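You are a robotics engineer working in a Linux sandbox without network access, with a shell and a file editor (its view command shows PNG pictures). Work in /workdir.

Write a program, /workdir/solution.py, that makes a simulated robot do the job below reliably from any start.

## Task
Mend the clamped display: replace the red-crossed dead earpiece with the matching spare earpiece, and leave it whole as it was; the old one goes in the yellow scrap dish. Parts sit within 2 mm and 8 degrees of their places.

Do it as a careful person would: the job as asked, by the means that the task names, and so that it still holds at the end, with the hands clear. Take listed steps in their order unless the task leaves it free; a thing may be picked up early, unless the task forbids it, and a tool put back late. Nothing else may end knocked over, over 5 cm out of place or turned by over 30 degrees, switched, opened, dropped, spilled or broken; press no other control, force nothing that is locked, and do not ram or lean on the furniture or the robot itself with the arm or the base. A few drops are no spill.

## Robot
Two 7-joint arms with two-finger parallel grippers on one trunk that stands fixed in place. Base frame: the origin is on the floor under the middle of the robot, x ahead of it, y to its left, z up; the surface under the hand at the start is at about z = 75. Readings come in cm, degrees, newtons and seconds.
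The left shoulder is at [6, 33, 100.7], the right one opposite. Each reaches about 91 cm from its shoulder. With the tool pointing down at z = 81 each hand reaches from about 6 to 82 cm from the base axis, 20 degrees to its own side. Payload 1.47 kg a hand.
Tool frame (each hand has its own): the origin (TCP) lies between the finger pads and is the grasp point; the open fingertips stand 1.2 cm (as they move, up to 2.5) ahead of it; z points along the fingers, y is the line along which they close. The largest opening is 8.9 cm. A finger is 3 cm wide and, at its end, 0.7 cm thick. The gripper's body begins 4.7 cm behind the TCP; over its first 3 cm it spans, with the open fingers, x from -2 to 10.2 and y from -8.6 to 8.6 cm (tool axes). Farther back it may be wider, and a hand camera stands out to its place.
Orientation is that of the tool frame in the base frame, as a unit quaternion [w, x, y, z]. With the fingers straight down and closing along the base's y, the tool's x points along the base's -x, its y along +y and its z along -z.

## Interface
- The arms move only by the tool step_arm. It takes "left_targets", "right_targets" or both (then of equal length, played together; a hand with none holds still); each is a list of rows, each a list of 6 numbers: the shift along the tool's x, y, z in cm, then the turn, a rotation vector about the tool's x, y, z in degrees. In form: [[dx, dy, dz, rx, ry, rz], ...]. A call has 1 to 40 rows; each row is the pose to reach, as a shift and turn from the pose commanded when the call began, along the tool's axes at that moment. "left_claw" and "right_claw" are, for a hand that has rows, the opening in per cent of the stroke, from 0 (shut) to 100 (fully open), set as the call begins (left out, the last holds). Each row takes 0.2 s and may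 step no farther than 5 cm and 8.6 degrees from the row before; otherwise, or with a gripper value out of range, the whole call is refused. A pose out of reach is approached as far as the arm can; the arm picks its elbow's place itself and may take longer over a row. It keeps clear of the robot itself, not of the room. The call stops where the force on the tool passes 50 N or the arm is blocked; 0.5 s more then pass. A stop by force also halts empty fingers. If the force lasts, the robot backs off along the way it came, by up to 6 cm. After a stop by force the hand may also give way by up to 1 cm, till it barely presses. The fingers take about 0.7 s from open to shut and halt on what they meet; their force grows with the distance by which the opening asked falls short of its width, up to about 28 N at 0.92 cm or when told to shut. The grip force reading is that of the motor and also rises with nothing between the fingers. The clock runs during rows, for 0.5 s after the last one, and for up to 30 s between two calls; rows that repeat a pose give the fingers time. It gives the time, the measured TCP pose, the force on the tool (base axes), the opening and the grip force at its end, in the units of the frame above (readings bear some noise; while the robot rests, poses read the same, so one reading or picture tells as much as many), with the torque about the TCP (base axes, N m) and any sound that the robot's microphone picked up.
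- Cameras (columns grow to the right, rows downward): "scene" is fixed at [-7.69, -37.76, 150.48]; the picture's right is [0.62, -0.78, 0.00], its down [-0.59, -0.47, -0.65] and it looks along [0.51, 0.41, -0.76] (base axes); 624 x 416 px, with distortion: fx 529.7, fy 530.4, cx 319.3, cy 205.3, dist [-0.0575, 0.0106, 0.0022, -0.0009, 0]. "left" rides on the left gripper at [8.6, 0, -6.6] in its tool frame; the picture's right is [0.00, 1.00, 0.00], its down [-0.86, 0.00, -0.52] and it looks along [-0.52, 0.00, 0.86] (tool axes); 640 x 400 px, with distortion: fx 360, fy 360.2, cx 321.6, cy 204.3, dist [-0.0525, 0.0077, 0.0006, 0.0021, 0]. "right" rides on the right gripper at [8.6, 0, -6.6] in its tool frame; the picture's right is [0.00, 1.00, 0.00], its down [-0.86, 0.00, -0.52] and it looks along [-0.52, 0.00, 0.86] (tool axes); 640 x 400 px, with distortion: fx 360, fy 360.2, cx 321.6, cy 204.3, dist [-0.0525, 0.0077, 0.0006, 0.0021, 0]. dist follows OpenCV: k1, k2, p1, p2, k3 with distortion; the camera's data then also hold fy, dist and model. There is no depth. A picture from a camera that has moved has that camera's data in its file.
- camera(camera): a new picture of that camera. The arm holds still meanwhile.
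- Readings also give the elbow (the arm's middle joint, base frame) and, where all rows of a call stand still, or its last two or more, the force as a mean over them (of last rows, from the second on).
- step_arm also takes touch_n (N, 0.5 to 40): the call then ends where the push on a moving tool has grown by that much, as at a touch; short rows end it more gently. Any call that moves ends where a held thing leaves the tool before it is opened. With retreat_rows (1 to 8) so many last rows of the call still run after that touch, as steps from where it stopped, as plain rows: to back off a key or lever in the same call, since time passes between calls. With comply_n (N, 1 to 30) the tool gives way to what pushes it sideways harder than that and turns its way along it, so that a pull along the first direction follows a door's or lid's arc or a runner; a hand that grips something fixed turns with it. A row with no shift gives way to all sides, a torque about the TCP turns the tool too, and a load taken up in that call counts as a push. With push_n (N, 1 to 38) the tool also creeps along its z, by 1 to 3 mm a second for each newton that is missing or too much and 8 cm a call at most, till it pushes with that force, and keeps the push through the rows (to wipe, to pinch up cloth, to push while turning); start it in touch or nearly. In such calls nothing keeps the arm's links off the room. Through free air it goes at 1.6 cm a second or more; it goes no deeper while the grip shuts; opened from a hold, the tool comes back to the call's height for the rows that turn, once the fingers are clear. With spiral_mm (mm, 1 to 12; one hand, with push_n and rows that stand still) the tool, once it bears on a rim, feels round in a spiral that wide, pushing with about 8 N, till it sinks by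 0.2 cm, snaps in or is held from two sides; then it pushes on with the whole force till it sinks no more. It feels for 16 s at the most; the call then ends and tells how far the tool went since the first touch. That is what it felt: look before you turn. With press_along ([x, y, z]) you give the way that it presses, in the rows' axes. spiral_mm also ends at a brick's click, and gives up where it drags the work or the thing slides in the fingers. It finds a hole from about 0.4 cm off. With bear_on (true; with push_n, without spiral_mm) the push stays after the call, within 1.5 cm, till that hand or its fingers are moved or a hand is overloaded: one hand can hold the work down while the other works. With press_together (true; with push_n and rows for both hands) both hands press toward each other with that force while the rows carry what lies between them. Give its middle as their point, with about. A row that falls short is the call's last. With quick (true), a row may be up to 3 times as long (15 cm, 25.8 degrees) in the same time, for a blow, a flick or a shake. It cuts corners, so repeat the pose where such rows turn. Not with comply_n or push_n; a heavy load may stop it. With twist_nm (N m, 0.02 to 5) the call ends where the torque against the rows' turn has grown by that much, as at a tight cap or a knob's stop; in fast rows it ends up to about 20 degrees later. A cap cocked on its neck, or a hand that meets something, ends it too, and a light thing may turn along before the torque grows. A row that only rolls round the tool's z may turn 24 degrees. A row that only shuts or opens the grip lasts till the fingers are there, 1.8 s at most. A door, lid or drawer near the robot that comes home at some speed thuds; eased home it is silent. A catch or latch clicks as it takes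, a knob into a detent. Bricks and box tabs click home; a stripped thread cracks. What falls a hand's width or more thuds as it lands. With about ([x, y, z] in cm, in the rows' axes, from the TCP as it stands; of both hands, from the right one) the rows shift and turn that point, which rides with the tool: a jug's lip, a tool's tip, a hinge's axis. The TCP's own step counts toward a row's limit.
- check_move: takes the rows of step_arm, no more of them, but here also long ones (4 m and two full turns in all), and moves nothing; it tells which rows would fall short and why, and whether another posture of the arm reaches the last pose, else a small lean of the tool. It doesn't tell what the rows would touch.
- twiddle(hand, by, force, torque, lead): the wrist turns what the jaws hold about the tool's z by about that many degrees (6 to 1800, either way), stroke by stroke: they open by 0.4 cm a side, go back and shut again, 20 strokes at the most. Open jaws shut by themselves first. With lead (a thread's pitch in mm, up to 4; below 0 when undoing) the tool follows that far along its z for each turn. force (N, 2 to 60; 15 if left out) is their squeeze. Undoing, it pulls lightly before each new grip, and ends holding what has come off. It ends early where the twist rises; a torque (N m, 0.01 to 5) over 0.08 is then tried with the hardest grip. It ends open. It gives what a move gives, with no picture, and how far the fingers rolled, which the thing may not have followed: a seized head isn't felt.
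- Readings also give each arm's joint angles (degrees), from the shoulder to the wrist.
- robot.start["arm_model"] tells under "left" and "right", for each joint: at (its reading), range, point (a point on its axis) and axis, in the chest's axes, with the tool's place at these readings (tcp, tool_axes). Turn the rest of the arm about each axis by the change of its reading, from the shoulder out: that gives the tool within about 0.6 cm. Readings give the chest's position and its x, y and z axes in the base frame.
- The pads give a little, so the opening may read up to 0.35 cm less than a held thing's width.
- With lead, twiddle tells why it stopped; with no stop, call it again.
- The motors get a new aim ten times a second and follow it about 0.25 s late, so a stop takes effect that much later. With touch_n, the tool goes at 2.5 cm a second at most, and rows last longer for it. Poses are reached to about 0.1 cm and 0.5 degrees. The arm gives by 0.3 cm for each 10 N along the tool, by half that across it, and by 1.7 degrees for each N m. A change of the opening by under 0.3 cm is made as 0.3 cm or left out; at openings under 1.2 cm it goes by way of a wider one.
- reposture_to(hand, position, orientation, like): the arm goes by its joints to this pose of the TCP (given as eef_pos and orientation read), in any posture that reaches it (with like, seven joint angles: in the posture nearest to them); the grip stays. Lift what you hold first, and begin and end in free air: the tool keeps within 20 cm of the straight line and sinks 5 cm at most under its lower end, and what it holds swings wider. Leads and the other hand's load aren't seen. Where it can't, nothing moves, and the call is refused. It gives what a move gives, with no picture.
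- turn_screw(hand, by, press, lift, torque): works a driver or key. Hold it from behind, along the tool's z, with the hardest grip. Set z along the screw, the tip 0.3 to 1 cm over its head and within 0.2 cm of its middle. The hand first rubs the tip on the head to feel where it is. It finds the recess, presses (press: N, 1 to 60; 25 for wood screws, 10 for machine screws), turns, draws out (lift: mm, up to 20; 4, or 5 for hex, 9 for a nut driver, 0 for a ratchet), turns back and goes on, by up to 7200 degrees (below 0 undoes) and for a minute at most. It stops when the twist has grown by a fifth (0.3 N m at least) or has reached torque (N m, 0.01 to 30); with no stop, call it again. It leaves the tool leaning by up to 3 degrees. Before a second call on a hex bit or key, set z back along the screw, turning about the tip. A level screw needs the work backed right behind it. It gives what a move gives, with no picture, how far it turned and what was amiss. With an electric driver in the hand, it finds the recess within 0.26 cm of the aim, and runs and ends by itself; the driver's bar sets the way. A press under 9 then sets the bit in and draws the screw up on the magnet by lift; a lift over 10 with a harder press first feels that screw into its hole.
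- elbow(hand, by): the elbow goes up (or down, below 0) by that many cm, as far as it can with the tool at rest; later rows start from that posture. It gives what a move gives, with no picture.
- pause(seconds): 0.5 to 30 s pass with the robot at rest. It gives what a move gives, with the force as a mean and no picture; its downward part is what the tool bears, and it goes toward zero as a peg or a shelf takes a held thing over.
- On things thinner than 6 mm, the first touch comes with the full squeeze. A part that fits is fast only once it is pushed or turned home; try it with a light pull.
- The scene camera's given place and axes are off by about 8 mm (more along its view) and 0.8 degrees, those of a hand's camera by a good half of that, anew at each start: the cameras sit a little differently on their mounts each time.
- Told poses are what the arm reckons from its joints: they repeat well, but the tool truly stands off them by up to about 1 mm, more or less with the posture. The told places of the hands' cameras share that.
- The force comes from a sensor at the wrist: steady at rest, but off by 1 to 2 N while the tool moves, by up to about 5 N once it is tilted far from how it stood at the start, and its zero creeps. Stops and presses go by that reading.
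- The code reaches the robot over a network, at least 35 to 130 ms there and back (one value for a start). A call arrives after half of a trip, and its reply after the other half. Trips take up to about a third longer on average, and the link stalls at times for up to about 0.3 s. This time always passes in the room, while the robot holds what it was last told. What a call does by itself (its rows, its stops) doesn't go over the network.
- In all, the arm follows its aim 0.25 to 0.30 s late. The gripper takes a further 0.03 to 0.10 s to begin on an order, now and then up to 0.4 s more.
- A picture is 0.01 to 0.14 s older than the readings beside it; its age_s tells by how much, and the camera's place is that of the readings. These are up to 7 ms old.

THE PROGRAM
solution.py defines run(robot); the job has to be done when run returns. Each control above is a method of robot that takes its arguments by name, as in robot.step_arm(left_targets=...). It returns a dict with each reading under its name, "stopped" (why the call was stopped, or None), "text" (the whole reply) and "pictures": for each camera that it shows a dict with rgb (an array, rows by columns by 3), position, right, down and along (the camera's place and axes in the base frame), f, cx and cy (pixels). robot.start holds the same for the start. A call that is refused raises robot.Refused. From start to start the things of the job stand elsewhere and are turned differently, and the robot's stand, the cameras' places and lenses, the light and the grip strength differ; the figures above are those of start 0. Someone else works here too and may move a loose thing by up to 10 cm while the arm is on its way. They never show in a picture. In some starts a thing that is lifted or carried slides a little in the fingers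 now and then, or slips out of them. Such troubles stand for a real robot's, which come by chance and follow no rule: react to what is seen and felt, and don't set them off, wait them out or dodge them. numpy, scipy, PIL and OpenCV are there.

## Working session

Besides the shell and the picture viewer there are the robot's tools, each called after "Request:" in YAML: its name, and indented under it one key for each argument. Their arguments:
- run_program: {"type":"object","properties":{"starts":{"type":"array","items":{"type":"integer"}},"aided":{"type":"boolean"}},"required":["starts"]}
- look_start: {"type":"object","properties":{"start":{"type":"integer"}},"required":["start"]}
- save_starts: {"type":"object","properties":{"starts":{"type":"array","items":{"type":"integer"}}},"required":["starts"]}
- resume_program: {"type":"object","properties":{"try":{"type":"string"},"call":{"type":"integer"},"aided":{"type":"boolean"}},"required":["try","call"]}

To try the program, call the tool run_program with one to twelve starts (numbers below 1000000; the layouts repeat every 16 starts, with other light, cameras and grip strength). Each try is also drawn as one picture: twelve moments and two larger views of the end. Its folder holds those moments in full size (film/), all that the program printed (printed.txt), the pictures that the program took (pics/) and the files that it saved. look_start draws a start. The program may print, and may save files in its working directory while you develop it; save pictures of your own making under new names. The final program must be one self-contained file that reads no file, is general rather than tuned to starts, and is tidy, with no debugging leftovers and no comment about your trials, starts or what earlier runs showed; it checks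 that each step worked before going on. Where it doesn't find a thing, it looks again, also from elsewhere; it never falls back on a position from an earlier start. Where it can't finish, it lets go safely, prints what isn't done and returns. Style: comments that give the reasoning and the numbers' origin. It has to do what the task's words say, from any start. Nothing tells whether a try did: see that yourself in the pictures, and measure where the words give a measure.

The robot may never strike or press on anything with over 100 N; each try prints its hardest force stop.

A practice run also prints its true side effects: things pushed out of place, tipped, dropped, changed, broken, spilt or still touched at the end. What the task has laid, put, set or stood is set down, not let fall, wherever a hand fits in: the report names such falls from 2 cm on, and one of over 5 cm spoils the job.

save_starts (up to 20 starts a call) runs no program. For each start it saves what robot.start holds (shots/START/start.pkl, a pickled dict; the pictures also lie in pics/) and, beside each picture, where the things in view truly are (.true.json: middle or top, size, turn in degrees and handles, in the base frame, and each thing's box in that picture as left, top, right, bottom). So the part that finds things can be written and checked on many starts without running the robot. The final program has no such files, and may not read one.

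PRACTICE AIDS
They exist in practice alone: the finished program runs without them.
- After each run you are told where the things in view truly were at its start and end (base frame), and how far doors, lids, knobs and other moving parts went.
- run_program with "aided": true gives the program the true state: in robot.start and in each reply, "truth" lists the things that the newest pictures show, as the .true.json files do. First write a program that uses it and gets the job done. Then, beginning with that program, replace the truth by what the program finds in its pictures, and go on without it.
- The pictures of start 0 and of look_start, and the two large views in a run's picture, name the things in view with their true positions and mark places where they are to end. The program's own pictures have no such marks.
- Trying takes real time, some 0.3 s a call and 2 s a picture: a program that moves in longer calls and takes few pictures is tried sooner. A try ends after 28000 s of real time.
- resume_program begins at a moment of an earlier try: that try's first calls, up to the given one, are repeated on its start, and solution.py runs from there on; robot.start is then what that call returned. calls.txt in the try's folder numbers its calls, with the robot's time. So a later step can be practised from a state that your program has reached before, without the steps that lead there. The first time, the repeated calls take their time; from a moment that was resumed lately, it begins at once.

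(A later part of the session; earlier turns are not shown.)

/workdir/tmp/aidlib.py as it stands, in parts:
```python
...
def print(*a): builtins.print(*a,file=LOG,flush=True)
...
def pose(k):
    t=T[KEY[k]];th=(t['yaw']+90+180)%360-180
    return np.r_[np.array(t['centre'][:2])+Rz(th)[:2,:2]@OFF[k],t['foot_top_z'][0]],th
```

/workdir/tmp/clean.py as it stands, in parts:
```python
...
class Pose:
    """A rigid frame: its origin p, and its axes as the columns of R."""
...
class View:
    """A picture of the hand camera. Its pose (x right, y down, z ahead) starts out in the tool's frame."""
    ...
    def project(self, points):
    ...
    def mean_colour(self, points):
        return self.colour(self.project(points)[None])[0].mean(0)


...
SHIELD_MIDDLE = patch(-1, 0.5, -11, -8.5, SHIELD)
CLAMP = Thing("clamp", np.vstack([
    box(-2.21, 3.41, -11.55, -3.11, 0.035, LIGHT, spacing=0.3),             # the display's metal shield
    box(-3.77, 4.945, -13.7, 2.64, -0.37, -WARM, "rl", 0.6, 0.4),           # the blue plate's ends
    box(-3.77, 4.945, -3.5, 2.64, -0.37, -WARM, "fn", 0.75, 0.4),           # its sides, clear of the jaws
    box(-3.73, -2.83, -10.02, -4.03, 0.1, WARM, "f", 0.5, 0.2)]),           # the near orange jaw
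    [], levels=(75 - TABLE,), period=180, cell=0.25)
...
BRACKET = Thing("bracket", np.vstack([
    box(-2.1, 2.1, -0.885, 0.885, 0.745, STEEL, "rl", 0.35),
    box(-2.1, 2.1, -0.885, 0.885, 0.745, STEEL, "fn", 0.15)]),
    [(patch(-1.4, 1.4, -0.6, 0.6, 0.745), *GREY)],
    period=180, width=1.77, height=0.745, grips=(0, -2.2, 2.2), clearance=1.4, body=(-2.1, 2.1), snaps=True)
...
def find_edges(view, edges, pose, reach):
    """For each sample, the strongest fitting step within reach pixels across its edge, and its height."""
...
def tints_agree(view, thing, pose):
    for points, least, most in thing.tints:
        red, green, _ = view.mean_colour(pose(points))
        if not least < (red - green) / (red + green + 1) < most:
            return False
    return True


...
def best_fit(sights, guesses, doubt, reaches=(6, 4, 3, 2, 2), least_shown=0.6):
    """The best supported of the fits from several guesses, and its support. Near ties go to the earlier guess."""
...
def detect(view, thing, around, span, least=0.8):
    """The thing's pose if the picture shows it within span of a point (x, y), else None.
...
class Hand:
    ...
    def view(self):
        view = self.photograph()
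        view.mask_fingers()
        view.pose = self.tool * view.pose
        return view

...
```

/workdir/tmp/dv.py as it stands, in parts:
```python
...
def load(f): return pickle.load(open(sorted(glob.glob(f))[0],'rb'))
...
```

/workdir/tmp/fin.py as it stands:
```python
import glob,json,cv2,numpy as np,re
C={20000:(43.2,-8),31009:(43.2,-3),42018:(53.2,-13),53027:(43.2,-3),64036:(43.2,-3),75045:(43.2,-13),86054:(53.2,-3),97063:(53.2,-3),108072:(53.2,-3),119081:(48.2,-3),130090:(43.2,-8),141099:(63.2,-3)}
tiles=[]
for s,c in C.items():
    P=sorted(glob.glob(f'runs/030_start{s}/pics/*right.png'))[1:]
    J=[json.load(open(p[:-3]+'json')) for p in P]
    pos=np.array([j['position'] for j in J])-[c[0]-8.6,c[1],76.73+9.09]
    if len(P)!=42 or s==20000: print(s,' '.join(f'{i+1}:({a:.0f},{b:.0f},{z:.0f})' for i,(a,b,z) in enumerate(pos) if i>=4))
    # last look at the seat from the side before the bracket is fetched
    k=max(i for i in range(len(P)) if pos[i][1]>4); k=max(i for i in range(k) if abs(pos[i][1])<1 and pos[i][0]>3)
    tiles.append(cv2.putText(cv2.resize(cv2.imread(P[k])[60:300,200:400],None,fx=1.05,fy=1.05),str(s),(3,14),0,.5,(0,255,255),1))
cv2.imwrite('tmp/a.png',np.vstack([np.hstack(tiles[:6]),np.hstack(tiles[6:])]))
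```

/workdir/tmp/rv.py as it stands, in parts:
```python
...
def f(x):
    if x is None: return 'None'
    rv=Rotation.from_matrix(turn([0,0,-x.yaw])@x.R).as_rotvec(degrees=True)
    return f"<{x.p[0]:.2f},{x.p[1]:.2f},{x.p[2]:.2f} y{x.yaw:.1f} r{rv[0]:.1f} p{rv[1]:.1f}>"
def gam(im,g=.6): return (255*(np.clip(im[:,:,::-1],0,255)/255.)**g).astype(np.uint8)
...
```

View /workdir/tmp/a.png

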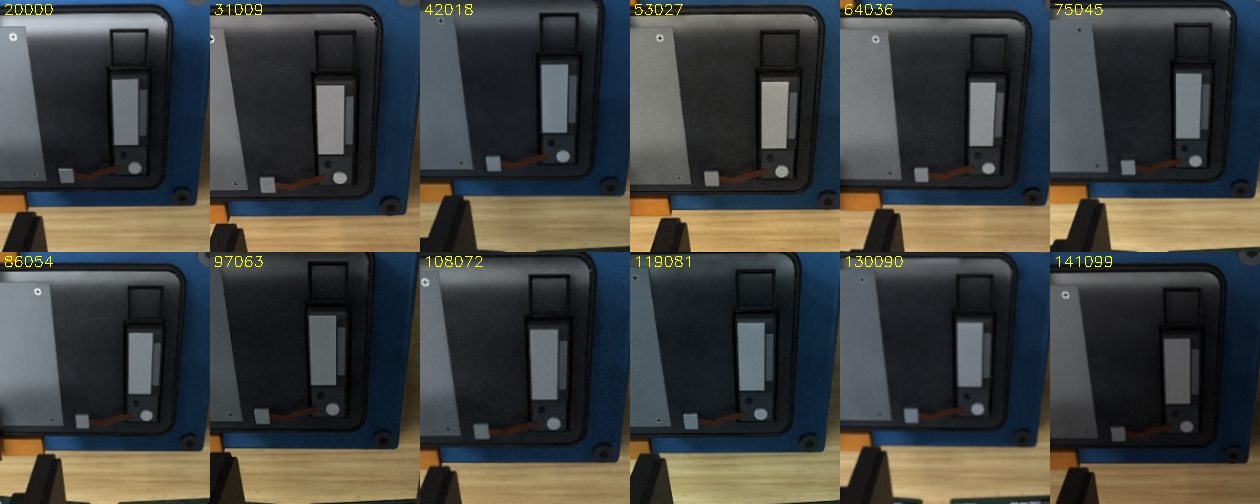

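```bash
cd /workdir; cat >> tmp/fin.py <<'E'
tiles=[]
for s,c in C.items():
    P=sorted(glob.glob(f'runs/030_start{s}/pics/*right.png'))[1:]
    pos=np.array([json.load(open(p[:-3]+'json'))['position'] for p in P])-[c[0]-8.6,c[1],76.73+9.09]
    k=min(i for i in range(20,len(P)) if pos[i][1]>5.5)-2
    tiles.append(cv2.putText(cv2.imread(P[k])[80:290,240:400].copy(),str(s),(3,14),0,.5,(0,255,255),1))
top=np.vstack([np.hstack(tiles[:6]),np.hstack(tiles[6:])])
def t(s,n):
    P=sorted(glob.glob(f'runs/030_start{s}/pics/*right.png'))[1:]
    return cv2.putText(cv2.imread(P[n-1])[80:290,240:400].copy(),f'{s} #{n}',(3,14),0,.5,(0,255,255),1)
cv2.imwrite('tmp/a.png',np.vstack([top,np.hstack([t(86054,n) for n in (24,29,32)]+[t(130090,n) for n in (40,42,44)])]))
E
python3 tmp/fin.py >/dev/null; awk '$4=="camera"{n++} n>=30 && n<=31' runs/030_start86054/calls.txt | tr '\n' ';'; echo;  awk '$4=="camera"{n++} n>=33 && n<=33' runs/030_start86054/calls.txt | tr '\n' ';'
```

```text
108 148.7 s camera;109 149.7 s step_arm;110 151.1 s step_arm;111 153.7 s step_arm;112 154.9 s step_arm;113 156.6 s step_arm;114 157.8 s step_arm;115 158.8 s step_arm;116 160.7 s step_arm;117 160.8 s camera;118 165.2 s step_arm;
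122 168.7 s camera;123 169.8 s step_arm;124 171.0 s step_arm;125 173.6 s step_arm;126 174.7 s step_arm;127 176.9 s step_arm;128 178.7 s step_arm;129 181.3 s step_arm;
```

View /workdir/tmp/a.png

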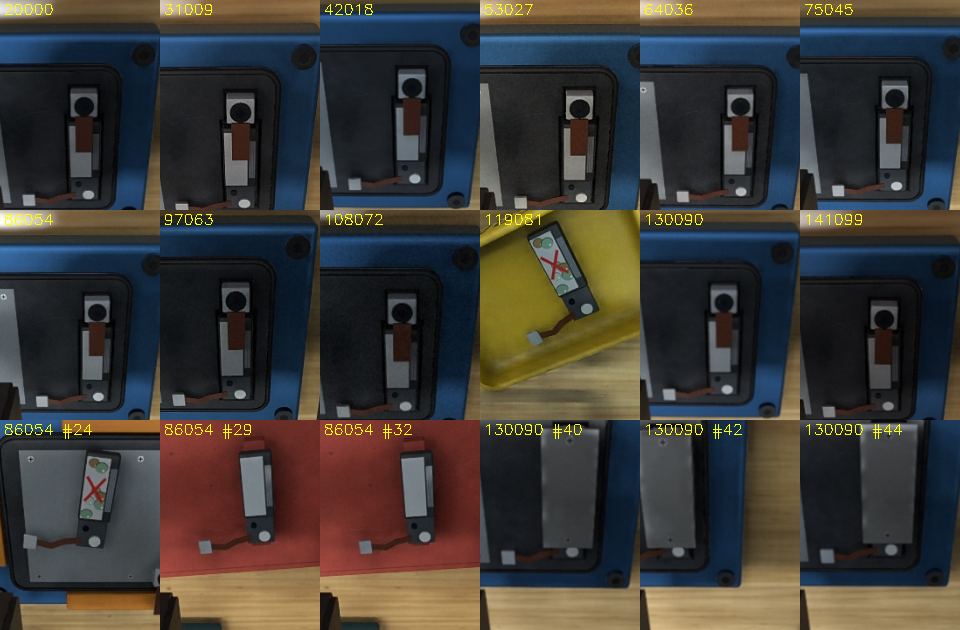

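```bash
cd /workdir; cat > tmp/bs.py <<'E'
import sys,json; sys.path.insert(0,'/workdir/tmp')
from rv import *
import clean
def lv(p,c,gain=1.0):
    J=json.load(open(p[:-3]+'json'));J['rgb']=cv2.imread(p)[:,:,::-1]
    R=Rotation.from_matrix(np.c_[J['right'],J['down'],J['along']]).as_matrix()
    v=View(J,Pose(J['position'],R),5.3,gain); cl=detect(v,CLAMP,Pose((*c,76.73))(CLAMP.middle),3,least=.5)
    v.pose=cl.inverse*v.pose; return v
def dr(view,edges,pose,sc=2,half=130):
    im=cv2.resize(gam(view.rgb,.7),None,fx=sc,fy=sc,interpolation=cv2.INTER_CUBIC)
    ex=view.project(pose(edges[:,:3])); uv,_,h=find_edges(view,edges,pose,2); good=(h>2)&(np.linalg.norm(uv-ex,axis=1)<1)
    P=(ex+.5)*sc-.5
    for a,g in zip(P,good): cv2.circle(im,tuple(np.round(a).astype(int)),1,(0,255,0) if g else (0,0,255),-1)
    return cv2.getRectSubPix(im,(int(1.3*half),2*half),tuple(map(float,P.mean(0).round())))
P=sorted(glob.glob('runs/030_start130090/pics/*right.png'))[1:];c=(43.2,-8)
v=lv(P[3],c);g=v.mean_colour(SHIELD_MIDDLE);gain=g.mean()/g;T=[]
for n in (7,8,40,41,42,44):
    v=lv(P[n-1],c,gain);p,s=best_fit([(v,BRACKET.edges)],[Pose(),Pose((0,0,.15))],[.5,.5,.4,2,2,10])
    print(n,f(p),round(s,2),tints_agree(v,BRACKET,p),f(detect(v,BRACKET,(0,0),6)));T.append(dr(v,BRACKET.edges,p))
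P=sorted(glob.glob('runs/030_start119081/pics/*right.png'))[1:]
T.append(cv2.imread(P[33])[60:320,235:404])
cv2.imwrite('tmp/a.png',np.hstack(T))
E
python3 tmp/bs.py
```

```text
7 <0.49,-0.19,-0.65 y-0.0 r-0.4 p-0.8> 0.98 True <0.49,-0.19,-0.65 y-0.0 r-0.4 p-0.8>
8 <0.47,-0.17,-0.64 y-0.1 r0.1 p-0.9> 1.0 True <0.48,-0.17,-0.64 y-0.1 r0.1 p-0.9>
40 <0.51,-0.19,-0.51 y0.1 r0.0 p-0.8> 0.79 True None
41 <0.01,-0.03,0.25 y-0.1 r-0.3 p-0.7> 1.0 True <0.01,-0.03,0.25 y-0.1 r-0.4 p-0.7>
42 <-0.33,-0.02,0.79 y0.3 r-0.4 p-0.8> 0.44 True <0.51,-0.32,-0.52 y0.6 r0.2 p-2.1>
44 <-0.24,-0.12,0.47 y0.5 r0.5 p-4.5> 0.67 True <0.47,-0.17,-0.63 y0.3 r0.2 p-0.9>
```

View /workdir/tmp/a.png

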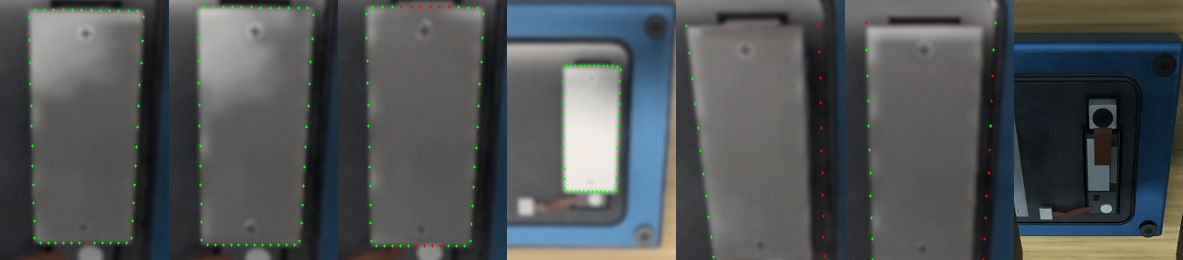

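Request:
run_program:
  starts: [152108,163117,174126,185135]

```text
start 152108: the program ran to its end; ended at 238 s after 177 calls; force stops 0; side effects: none; picture: runs/031_start152108/film.png
truly, at the start (base frame, cm): matching spare earpiece middle [38.5, -5.0, 76.2], turned -95.0 degrees; earpiece bracket middle [48.2, -3.0, 77.1], turned -90.0 degrees; red-crossed dead earpiece middle [49.4, -4.0, 76.9], turned -90.0 degrees; yellow scrap dish top [36.3, -25.5, 75.4], turned -92.0 degrees; curing button middle [62.0, -29.0, 81.3], slid to -0.0 (shut 0.0, open 0.2); yellow scrap dish middle [36.3, -25.5, 75.8], turned -92.0 degrees; broad spare earpiece middle [38.8, 0.7, 76.2], turned -95.0 degrees; yellow microfibre cloth middle [64.8, -41.2, 75.1], its own corners [[56.6, -33.3, 75.1], [56.9, -49.0, 75.1], [72.6, -48.9, 75.1], [72.3, -33.2, 75.1]], 100% lying open; curing drawer middle [65.4, -25.5, 76.5], slid to 0.0 (shut 0.0, open 15.0); curing box middle [68.5, -25.5, 78.1], turned -90.0 degrees; glue pot lid middle [58.8, -15.3, 76.6], turned -90.0 degrees; ultraviolet glue pot middle [58.8, -15.3, 75.9], turned -90.0 degrees; red spares mat middle [38.2, -6.8, 75.5], turned -95.0 degrees; cleaner start button middle [62.6, -13.5, 78.3], slid to -0.0 (shut 0.0, open 0.2); glue brush middle [57.0, 8.8, 75.4], turned -90.0 degrees; test button middle [59.5, 17.5, 77.3], slid to -0.0 (shut 0.0, open 0.2)
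truly, at the end (base frame, cm): matching spare earpiece middle [49.4, -4.0, 76.9], turned -90.0 degrees; earpiece bracket middle [48.2, -3.0, 77.1], turned -90.0 degrees; red-crossed dead earpiece middle [36.4, -25.5, 75.6], turned -92.0 degrees; yellow scrap dish top [36.3, -25.5, 75.4], turned -92.0 degrees; broad spare earpiece middle [38.8, 0.7, 76.2], turned -95.0 degrees; red spares mat middle [38.2, -6.8, 75.5], turned -95.0 degrees; logic board middle [58.5, -1.0, 75.1], turned -86.0 degrees; narrow spare earpiece middle [38.2, -10.1, 76.2], turned -95.0 degrees; logic board middle [58.5, -8.5, 75.1], turned -95.0 degrees; cleaner lid middle [68.3, -8.5, 86.7], turned to -0.0 degrees (shut 0.0, open 105.0); glue pot lid middle [58.8, -15.3, 76.6], turned -90.0 degrees; glue brush middle [57.0, 8.8, 75.4], turned -90.0 degrees; cleaner start button middle [62.6, -13.5, 78.3], slid to -0.0 (shut 0.0, open 0.2); ultraviolet glue pot middle [58.8, -15.3, 75.9], turned -90.0 degrees; ultrasonic cleaner middle [68.5, -8.5, 80.7], turned -90.0 degrees; charging pad middle [64.5, 8.2, 75.5], turned -90.0 degrees
truly, parts that move: curing button slides from 0 (shut) to 2 (open) mm: -0 at the start, -0 to -0 on the way, -0 at the end; curing drawer slides from 0 (shut) to 150 (open) mm: 0 at the start, 0 to 0 on the way, 0 at the end; cleaner start button slides from 0 (shut) to 2 (open) mm: -0 at the start, -0 to -0 on the way, -0 at the end; test button slides from 0 (shut) to 2 (open) mm: -0 at the start, -0 to -0 on the way, -0 at the end; cleaner lid turns from 0 (shut) to 105 (open) degrees: -0 at the start, -0 to -0 on the way, -0 at the end; heat dial turns from 0 (shut) to 180 (open) degrees: 0 at the start, 0 to 0 on the way, 0 at the end
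The earpiece is replaced.

start 163117: the program ran to its end; ended at 233 s after 175 calls; force stops 0; side effects: none; picture: runs/031_start163117/film.png
truly, at the start (base frame, cm): matching spare earpiece middle [33.2, -6.9, 76.2], turned -91.0 degrees; earpiece bracket middle [43.2, -8.0, 77.1], turned -90.0 degrees; red-crossed dead earpiece middle [44.4, -9.0, 76.9], turned -90.0 degrees; yellow scrap dish top [36.8, -32.2, 75.4], turned -76.0 degrees; curing button middle [57.0, -34.0, 81.3], slid to -0.0 (shut 0.0, open 0.2); yellow scrap dish middle [36.8, -32.2, 75.8], turned -76.0 degrees; yellow microfibre cloth middle [59.8, -46.2, 75.1], its own corners [[51.6, -38.3, 75.1], [51.9, -54.0, 75.1], [67.6, -54.0, 75.1], [67.3, -38.2, 75.1]], 100% lying open; curing drawer middle [60.4, -30.5, 76.5], slid to 0.0 (shut 0.0, open 15.0); curing box middle [63.5, -30.5, 78.1], turned -90.0 degrees; glue pot lid middle [53.8, -20.3, 76.6], turned -90.0 degrees; ultraviolet glue pot middle [53.8, -20.3, 75.9], turned -90.0 degrees; broad spare earpiece middle [33.1, -1.2, 76.2], turned -91.0 degrees; cleaner start button middle [57.6, -18.5, 78.3], slid to -0.0 (shut 0.0, open 0.2); cleaner lid middle [63.3, -13.5, 86.7], turned to -0.0 degrees (shut 0.0, open 105.0); red spares mat middle [33.0, -8.7, 75.5], turned -91.0 degrees; glue brush middle [52.0, 3.8, 75.4], turned -90.0 degrees
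truly, at the end (base frame, cm): matching spare earpiece middle [44.4, -9.0, 76.9], turned -90.0 degrees; earpiece bracket middle [43.2, -8.0, 77.1], turned -90.0 degrees; red-crossed dead earpiece middle [36.8, -32.3, 75.6], turned -75.0 degrees; yellow scrap dish top [36.8, -32.2, 75.4], turned -76.0 degrees; narrow spare earpiece middle [33.2, -11.9, 76.2], turned -91.0 degrees; red spares mat middle [33.0, -8.7, 75.5], turned -91.0 degrees; logic board middle [53.5, -6.0, 75.1], turned -86.0 degrees; broad spare earpiece middle [33.1, -1.2, 76.2], turned -91.0 degrees; logic board middle [53.5, -13.5, 75.1], turned -95.0 degrees; cleaner lid middle [63.3, -13.5, 86.7], turned to -0.0 degrees (shut 0.0, open 105.0); glue pot lid middle [53.8, -20.3, 76.6], turned -90.0 degrees; cleaner start button middle [57.6, -18.5, 78.3], slid to -0.0 (shut 0.0, open 0.2); glue brush middle [52.0, 3.8, 75.4], turned -90.0 degrees; ultraviolet glue pot middle [53.8, -20.3, 75.9], turned -90.0 degrees; ultrasonic cleaner middle [63.5, -13.5, 80.7], turned -90.0 degrees; charging pad middle [59.5, 3.2, 75.5], turned -90.0 degrees
truly, parts that move: curing button slides from 0 (shut) to 2 (open) mm: -0 at the start, -0 to -0 on the way, -0 at the end; curing drawer slides from 0 (shut) to 150 (open) mm: 0 at the start, 0 to 0 on the way, 0 at the end; cleaner start button slides from 0 (shut) to 2 (open) mm: -0 at the start, -0 to -0 on the way, -0 at the end; cleaner lid turns from 0 (shut) to 105 (open) degrees: -0 at the start, -0 to -0 on the way, -0 at the end; heat dial turns from 0 (shut) to 180 (open) degrees: 0 at the start, 0 to 0 on the way, 0 at the end; heating plate switch turns from -9 (shut) to 9 (open) degrees: -9 at the start, -9 to -9 on the way, -9 at the end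; swabs drawer slides from 0 (shut) to 95 (open) mm: 0 at the start, 0 to 0 on the way, 0 at the end; test button slides from 0 (shut) to 2 (open) mm: -0 at the start, -0 to -0 on the way, -0 at the end
The earpiece is replaced.

start 174126: the program ran to its end; ended at 233 s after 175 calls; force stops 0; side effects: none; picture: runs/031_start174126/film.png
truly, at the start (base frame, cm): matching spare earpiece middle [37.2, -2.0, 76.2], turned -93.0 degrees; earpiece bracket middle [48.2, -3.0, 77.1], turned -90.0 degrees; red-crossed dead earpiece middle [49.4, -4.0, 76.9], turned -90.0 degrees; yellow scrap dish top [41.1, -31.0, 75.4], turned -97.0 degrees; yellow scrap dish middle [41.1, -31.0, 75.8], turned -97.0 degrees; curing button middle [62.0, -29.0, 81.3], slid to -0.0 (shut 0.0, open 0.2); broad spare earpiece middle [37.4, 3.7, 76.2], turned -93.0 degrees; glue pot lid middle [58.8, -15.3, 76.6], turned -90.0 degrees; narrow spare earpiece middle [37.0, -7.1, 76.2], turned -93.0 degrees; ultraviolet glue pot middle [58.8, -15.3, 75.9], turned -90.0 degrees; red spares mat middle [37.0, -3.8, 75.5], turned -93.0 degrees; curing drawer middle [65.4, -25.5, 76.5], slid to 0.0 (shut 0.0, open 15.0); cleaner start button middle [62.6, -13.5, 78.3], slid to -0.0 (shut 0.0, open 0.2); curing box middle [68.5, -25.5, 78.1], turned -90.0 degrees; cleaner lid middle [68.3, -8.5, 86.7], turned to -0.0 degrees (shut 0.0, open 105.0); logic board middle [58.5, -8.5, 75.1], turned -95.0 degrees
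truly, at the end (base frame, cm): matching spare earpiece middle [49.5, -4.0, 76.9], turned -90.0 degrees; earpiece bracket middle [48.2, -3.0, 77.1], turned -90.0 degrees; red-crossed dead earpiece middle [41.1, -31.0, 75.6], turned -97.0 degrees; yellow scrap dish top [41.1, -31.0, 75.4], turned -97.0 degrees; logic board middle [58.5, -1.0, 75.1], turned -86.0 degrees; narrow spare earpiece middle [37.0, -7.1, 76.2], turned -93.0 degrees; red spares mat middle [37.0, -3.8, 75.5], turned -93.0 degrees; broad spare earpiece middle [37.4, 3.7, 76.2], turned -93.0 degrees; logic board middle [58.5, -8.5, 75.1], turned -95.0 degrees; cleaner lid middle [68.3, -8.5, 86.7], turned to -0.0 degrees (shut 0.0, open 105.0); glue pot lid middle [58.8, -15.3, 76.6], turned -90.0 degrees; cleaner start button middle [62.6, -13.5, 78.3], slid to -0.0 (shut 0.0, open 0.2); glue brush middle [57.0, 8.8, 75.4], turned -90.0 degrees; ultraviolet glue pot middle [58.8, -15.3, 75.9], turned -90.0 degrees; ultrasonic cleaner middle [68.5, -8.5, 80.7], turned -90.0 degrees; charging pad middle [64.5, 8.2, 75.5], turned -90.0 degrees
truly, parts that move: curing button slides from 0 (shut) to 2 (open) mm: -0 at the start, -0 to -0 on the way, -0 at the end; curing drawer slides from 0 (shut) to 150 (open) mm: 0 at the start, 0 to 0 on the way, 0 at the end; cleaner start button slides from 0 (shut) to 2 (open) mm: -0 at the start, -0 to -0 on the way, -0 at the end; cleaner lid turns from 0 (shut) to 105 (open) degrees: -0 at the start, -0 to -0 on the way, -0 at the end; test button slides from 0 (shut) to 2 (open) mm: -0 at the start, -0 to -0 on the way, -0 at the end; heat dial turns from 0 (shut) to 180 (open) degrees: 0 at the start, 0 to 0 on the way, 0 at the end
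The earpiece is replaced.

start 185135: the program ran to its end; ended at 243 s after 179 calls; force stops 0; side effects: none; picture: runs/031_start185135/film.png
truly, at the start (base frame, cm): matching spare earpiece middle [37.0, -4.9, 76.2], turned -88.0 degrees; earpiece bracket middle [48.2, -3.0, 77.1], turned -90.0 degrees; red-crossed dead earpiece middle [49.4, -4.0, 76.9], turned -90.0 degrees; yellow scrap dish top [39.1, -28.8, 75.4], turned -97.0 degrees; glue brush middle [57.0, 8.8, 75.4], turned -90.0 degrees; cleaner lid middle [68.3, -8.5, 86.7], turned to -0.0 degrees (shut 0.0, open 105.0); test button middle [59.5, 17.5, 77.3], slid to -0.0 (shut 0.0, open 0.2); yellow scrap dish middle [39.1, -28.8, 75.8], turned -97.0 degrees; narrow spare earpiece middle [37.2, -10.0, 76.2], turned -88.0 degrees; logic board middle [58.5, -1.0, 75.1], turned -86.0 degrees; charging pad middle [64.5, 8.2, 75.5], turned -90.0 degrees; curing button middle [62.0, -29.0, 81.3], slid to -0.0 (shut 0.0, open 0.2); broad spare earpiece middle [36.6, 0.8, 76.2], turned -88.0 degrees; speaker tester middle [62.5, 20.5, 76.3], turned -90.0 degrees; red spares mat middle [36.9, -6.7, 75.5], turned -88.0 degrees; glue pot lid middle [58.8, -15.3, 76.6], turned -90.0 degrees
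truly, at the end (base frame, cm): matching spare earpiece middle [49.4, -4.0, 76.9], turned -90.0 degrees; earpiece bracket middle [48.2, -3.0, 77.1], turned -90.0 degrees; red-crossed dead earpiece middle [39.3, -28.8, 75.6], turned -96.0 degrees; yellow scrap dish top [39.1, -28.8, 75.4], turned -97.0 degrees; logic board middle [58.5, -1.0, 75.1], turned -86.0 degrees; broad spare earpiece middle [36.6, 0.8, 76.2], turned -88.0 degrees; red spares mat middle [36.9, -6.7, 75.5], turned -88.0 degrees; narrow spare earpiece middle [37.2, -10.0, 76.2], turned -88.0 degrees; logic board middle [58.5, -8.5, 75.1], turned -95.0 degrees; cleaner lid middle [68.3, -8.5, 86.7], turned to -0.0 degrees (shut 0.0, open 105.0); glue pot lid middle [58.8, -15.3, 76.6], turned -90.0 degrees; glue brush middle [57.0, 8.8, 75.4], turned -90.0 degrees; cleaner start button middle [62.6, -13.5, 78.3], slid to -0.0 (shut 0.0, open 0.2); ultraviolet glue pot middle [58.8, -15.3, 75.9], turned -90.0 degrees; ultrasonic cleaner middle [68.5, -8.5, 80.7], turned -90.0 degrees; charging pad middle [64.5, 8.2, 75.5], turned -90.0 degrees
truly, parts that move: cleaner lid turns from 0 (shut) to 105 (open) degrees: -0 at the start, -0 to -0 on the way, -0 at the end; test button slides from 0 (shut) to 2 (open) mm: -0 at the start, -0 to -0 on the way, -0 at the end; curing button slides from 0 (shut) to 2 (open) mm: -0 at the start, -0 to -0 on the way, -0 at the end; cleaner start button slides from 0 (shut) to 2 (open) mm: -0 at the start, -0 to -0 on the way, -0 at the end; curing drawer slides from 0 (shut) to 150 (open) mm: 0 at the start, 0 to 0 on the way, 0 at the end; heat dial turns from 0 (shut) to 180 (open) degrees: 0 at the start, 0 to 0 on the way, 0 at the end
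The earpiece is replaced.
```

```bash
cd /workdir; cmp solution.py tmp/good3.py && echo unchanged; python3 - <<'E'
import glob,json,cv2,numpy as np
T=[]
for s in (152108,163117,174126,185135):
    P=sorted(glob.glob(f'runs/031_start{s}/pics/*right.png'))[1:]; print(s,len(P))
    T.append(np.hstack([cv2.putText(cv2.imread(P[k])[60:300,240:400].copy(),str(s),(3,14),0,.5,(0,255,255),1) for k in (-9,-2)]))
cv2.imwrite('tmp/a.png',np.hstack(T))
E
```

```text
unchanged
152108 43
163117 42
174126 42
185135 42
```

View /workdir/tmp/a.png

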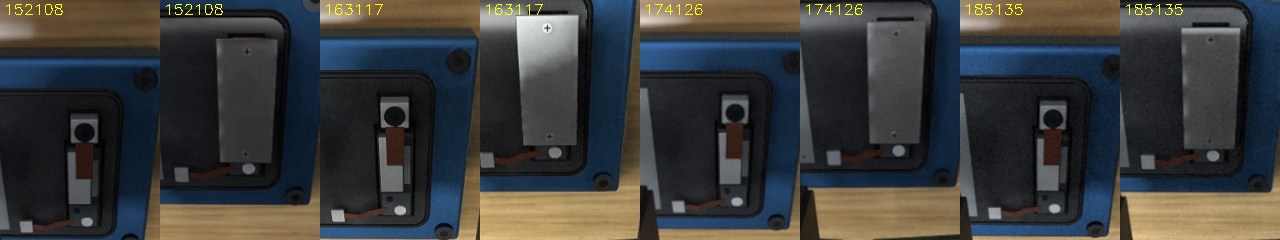

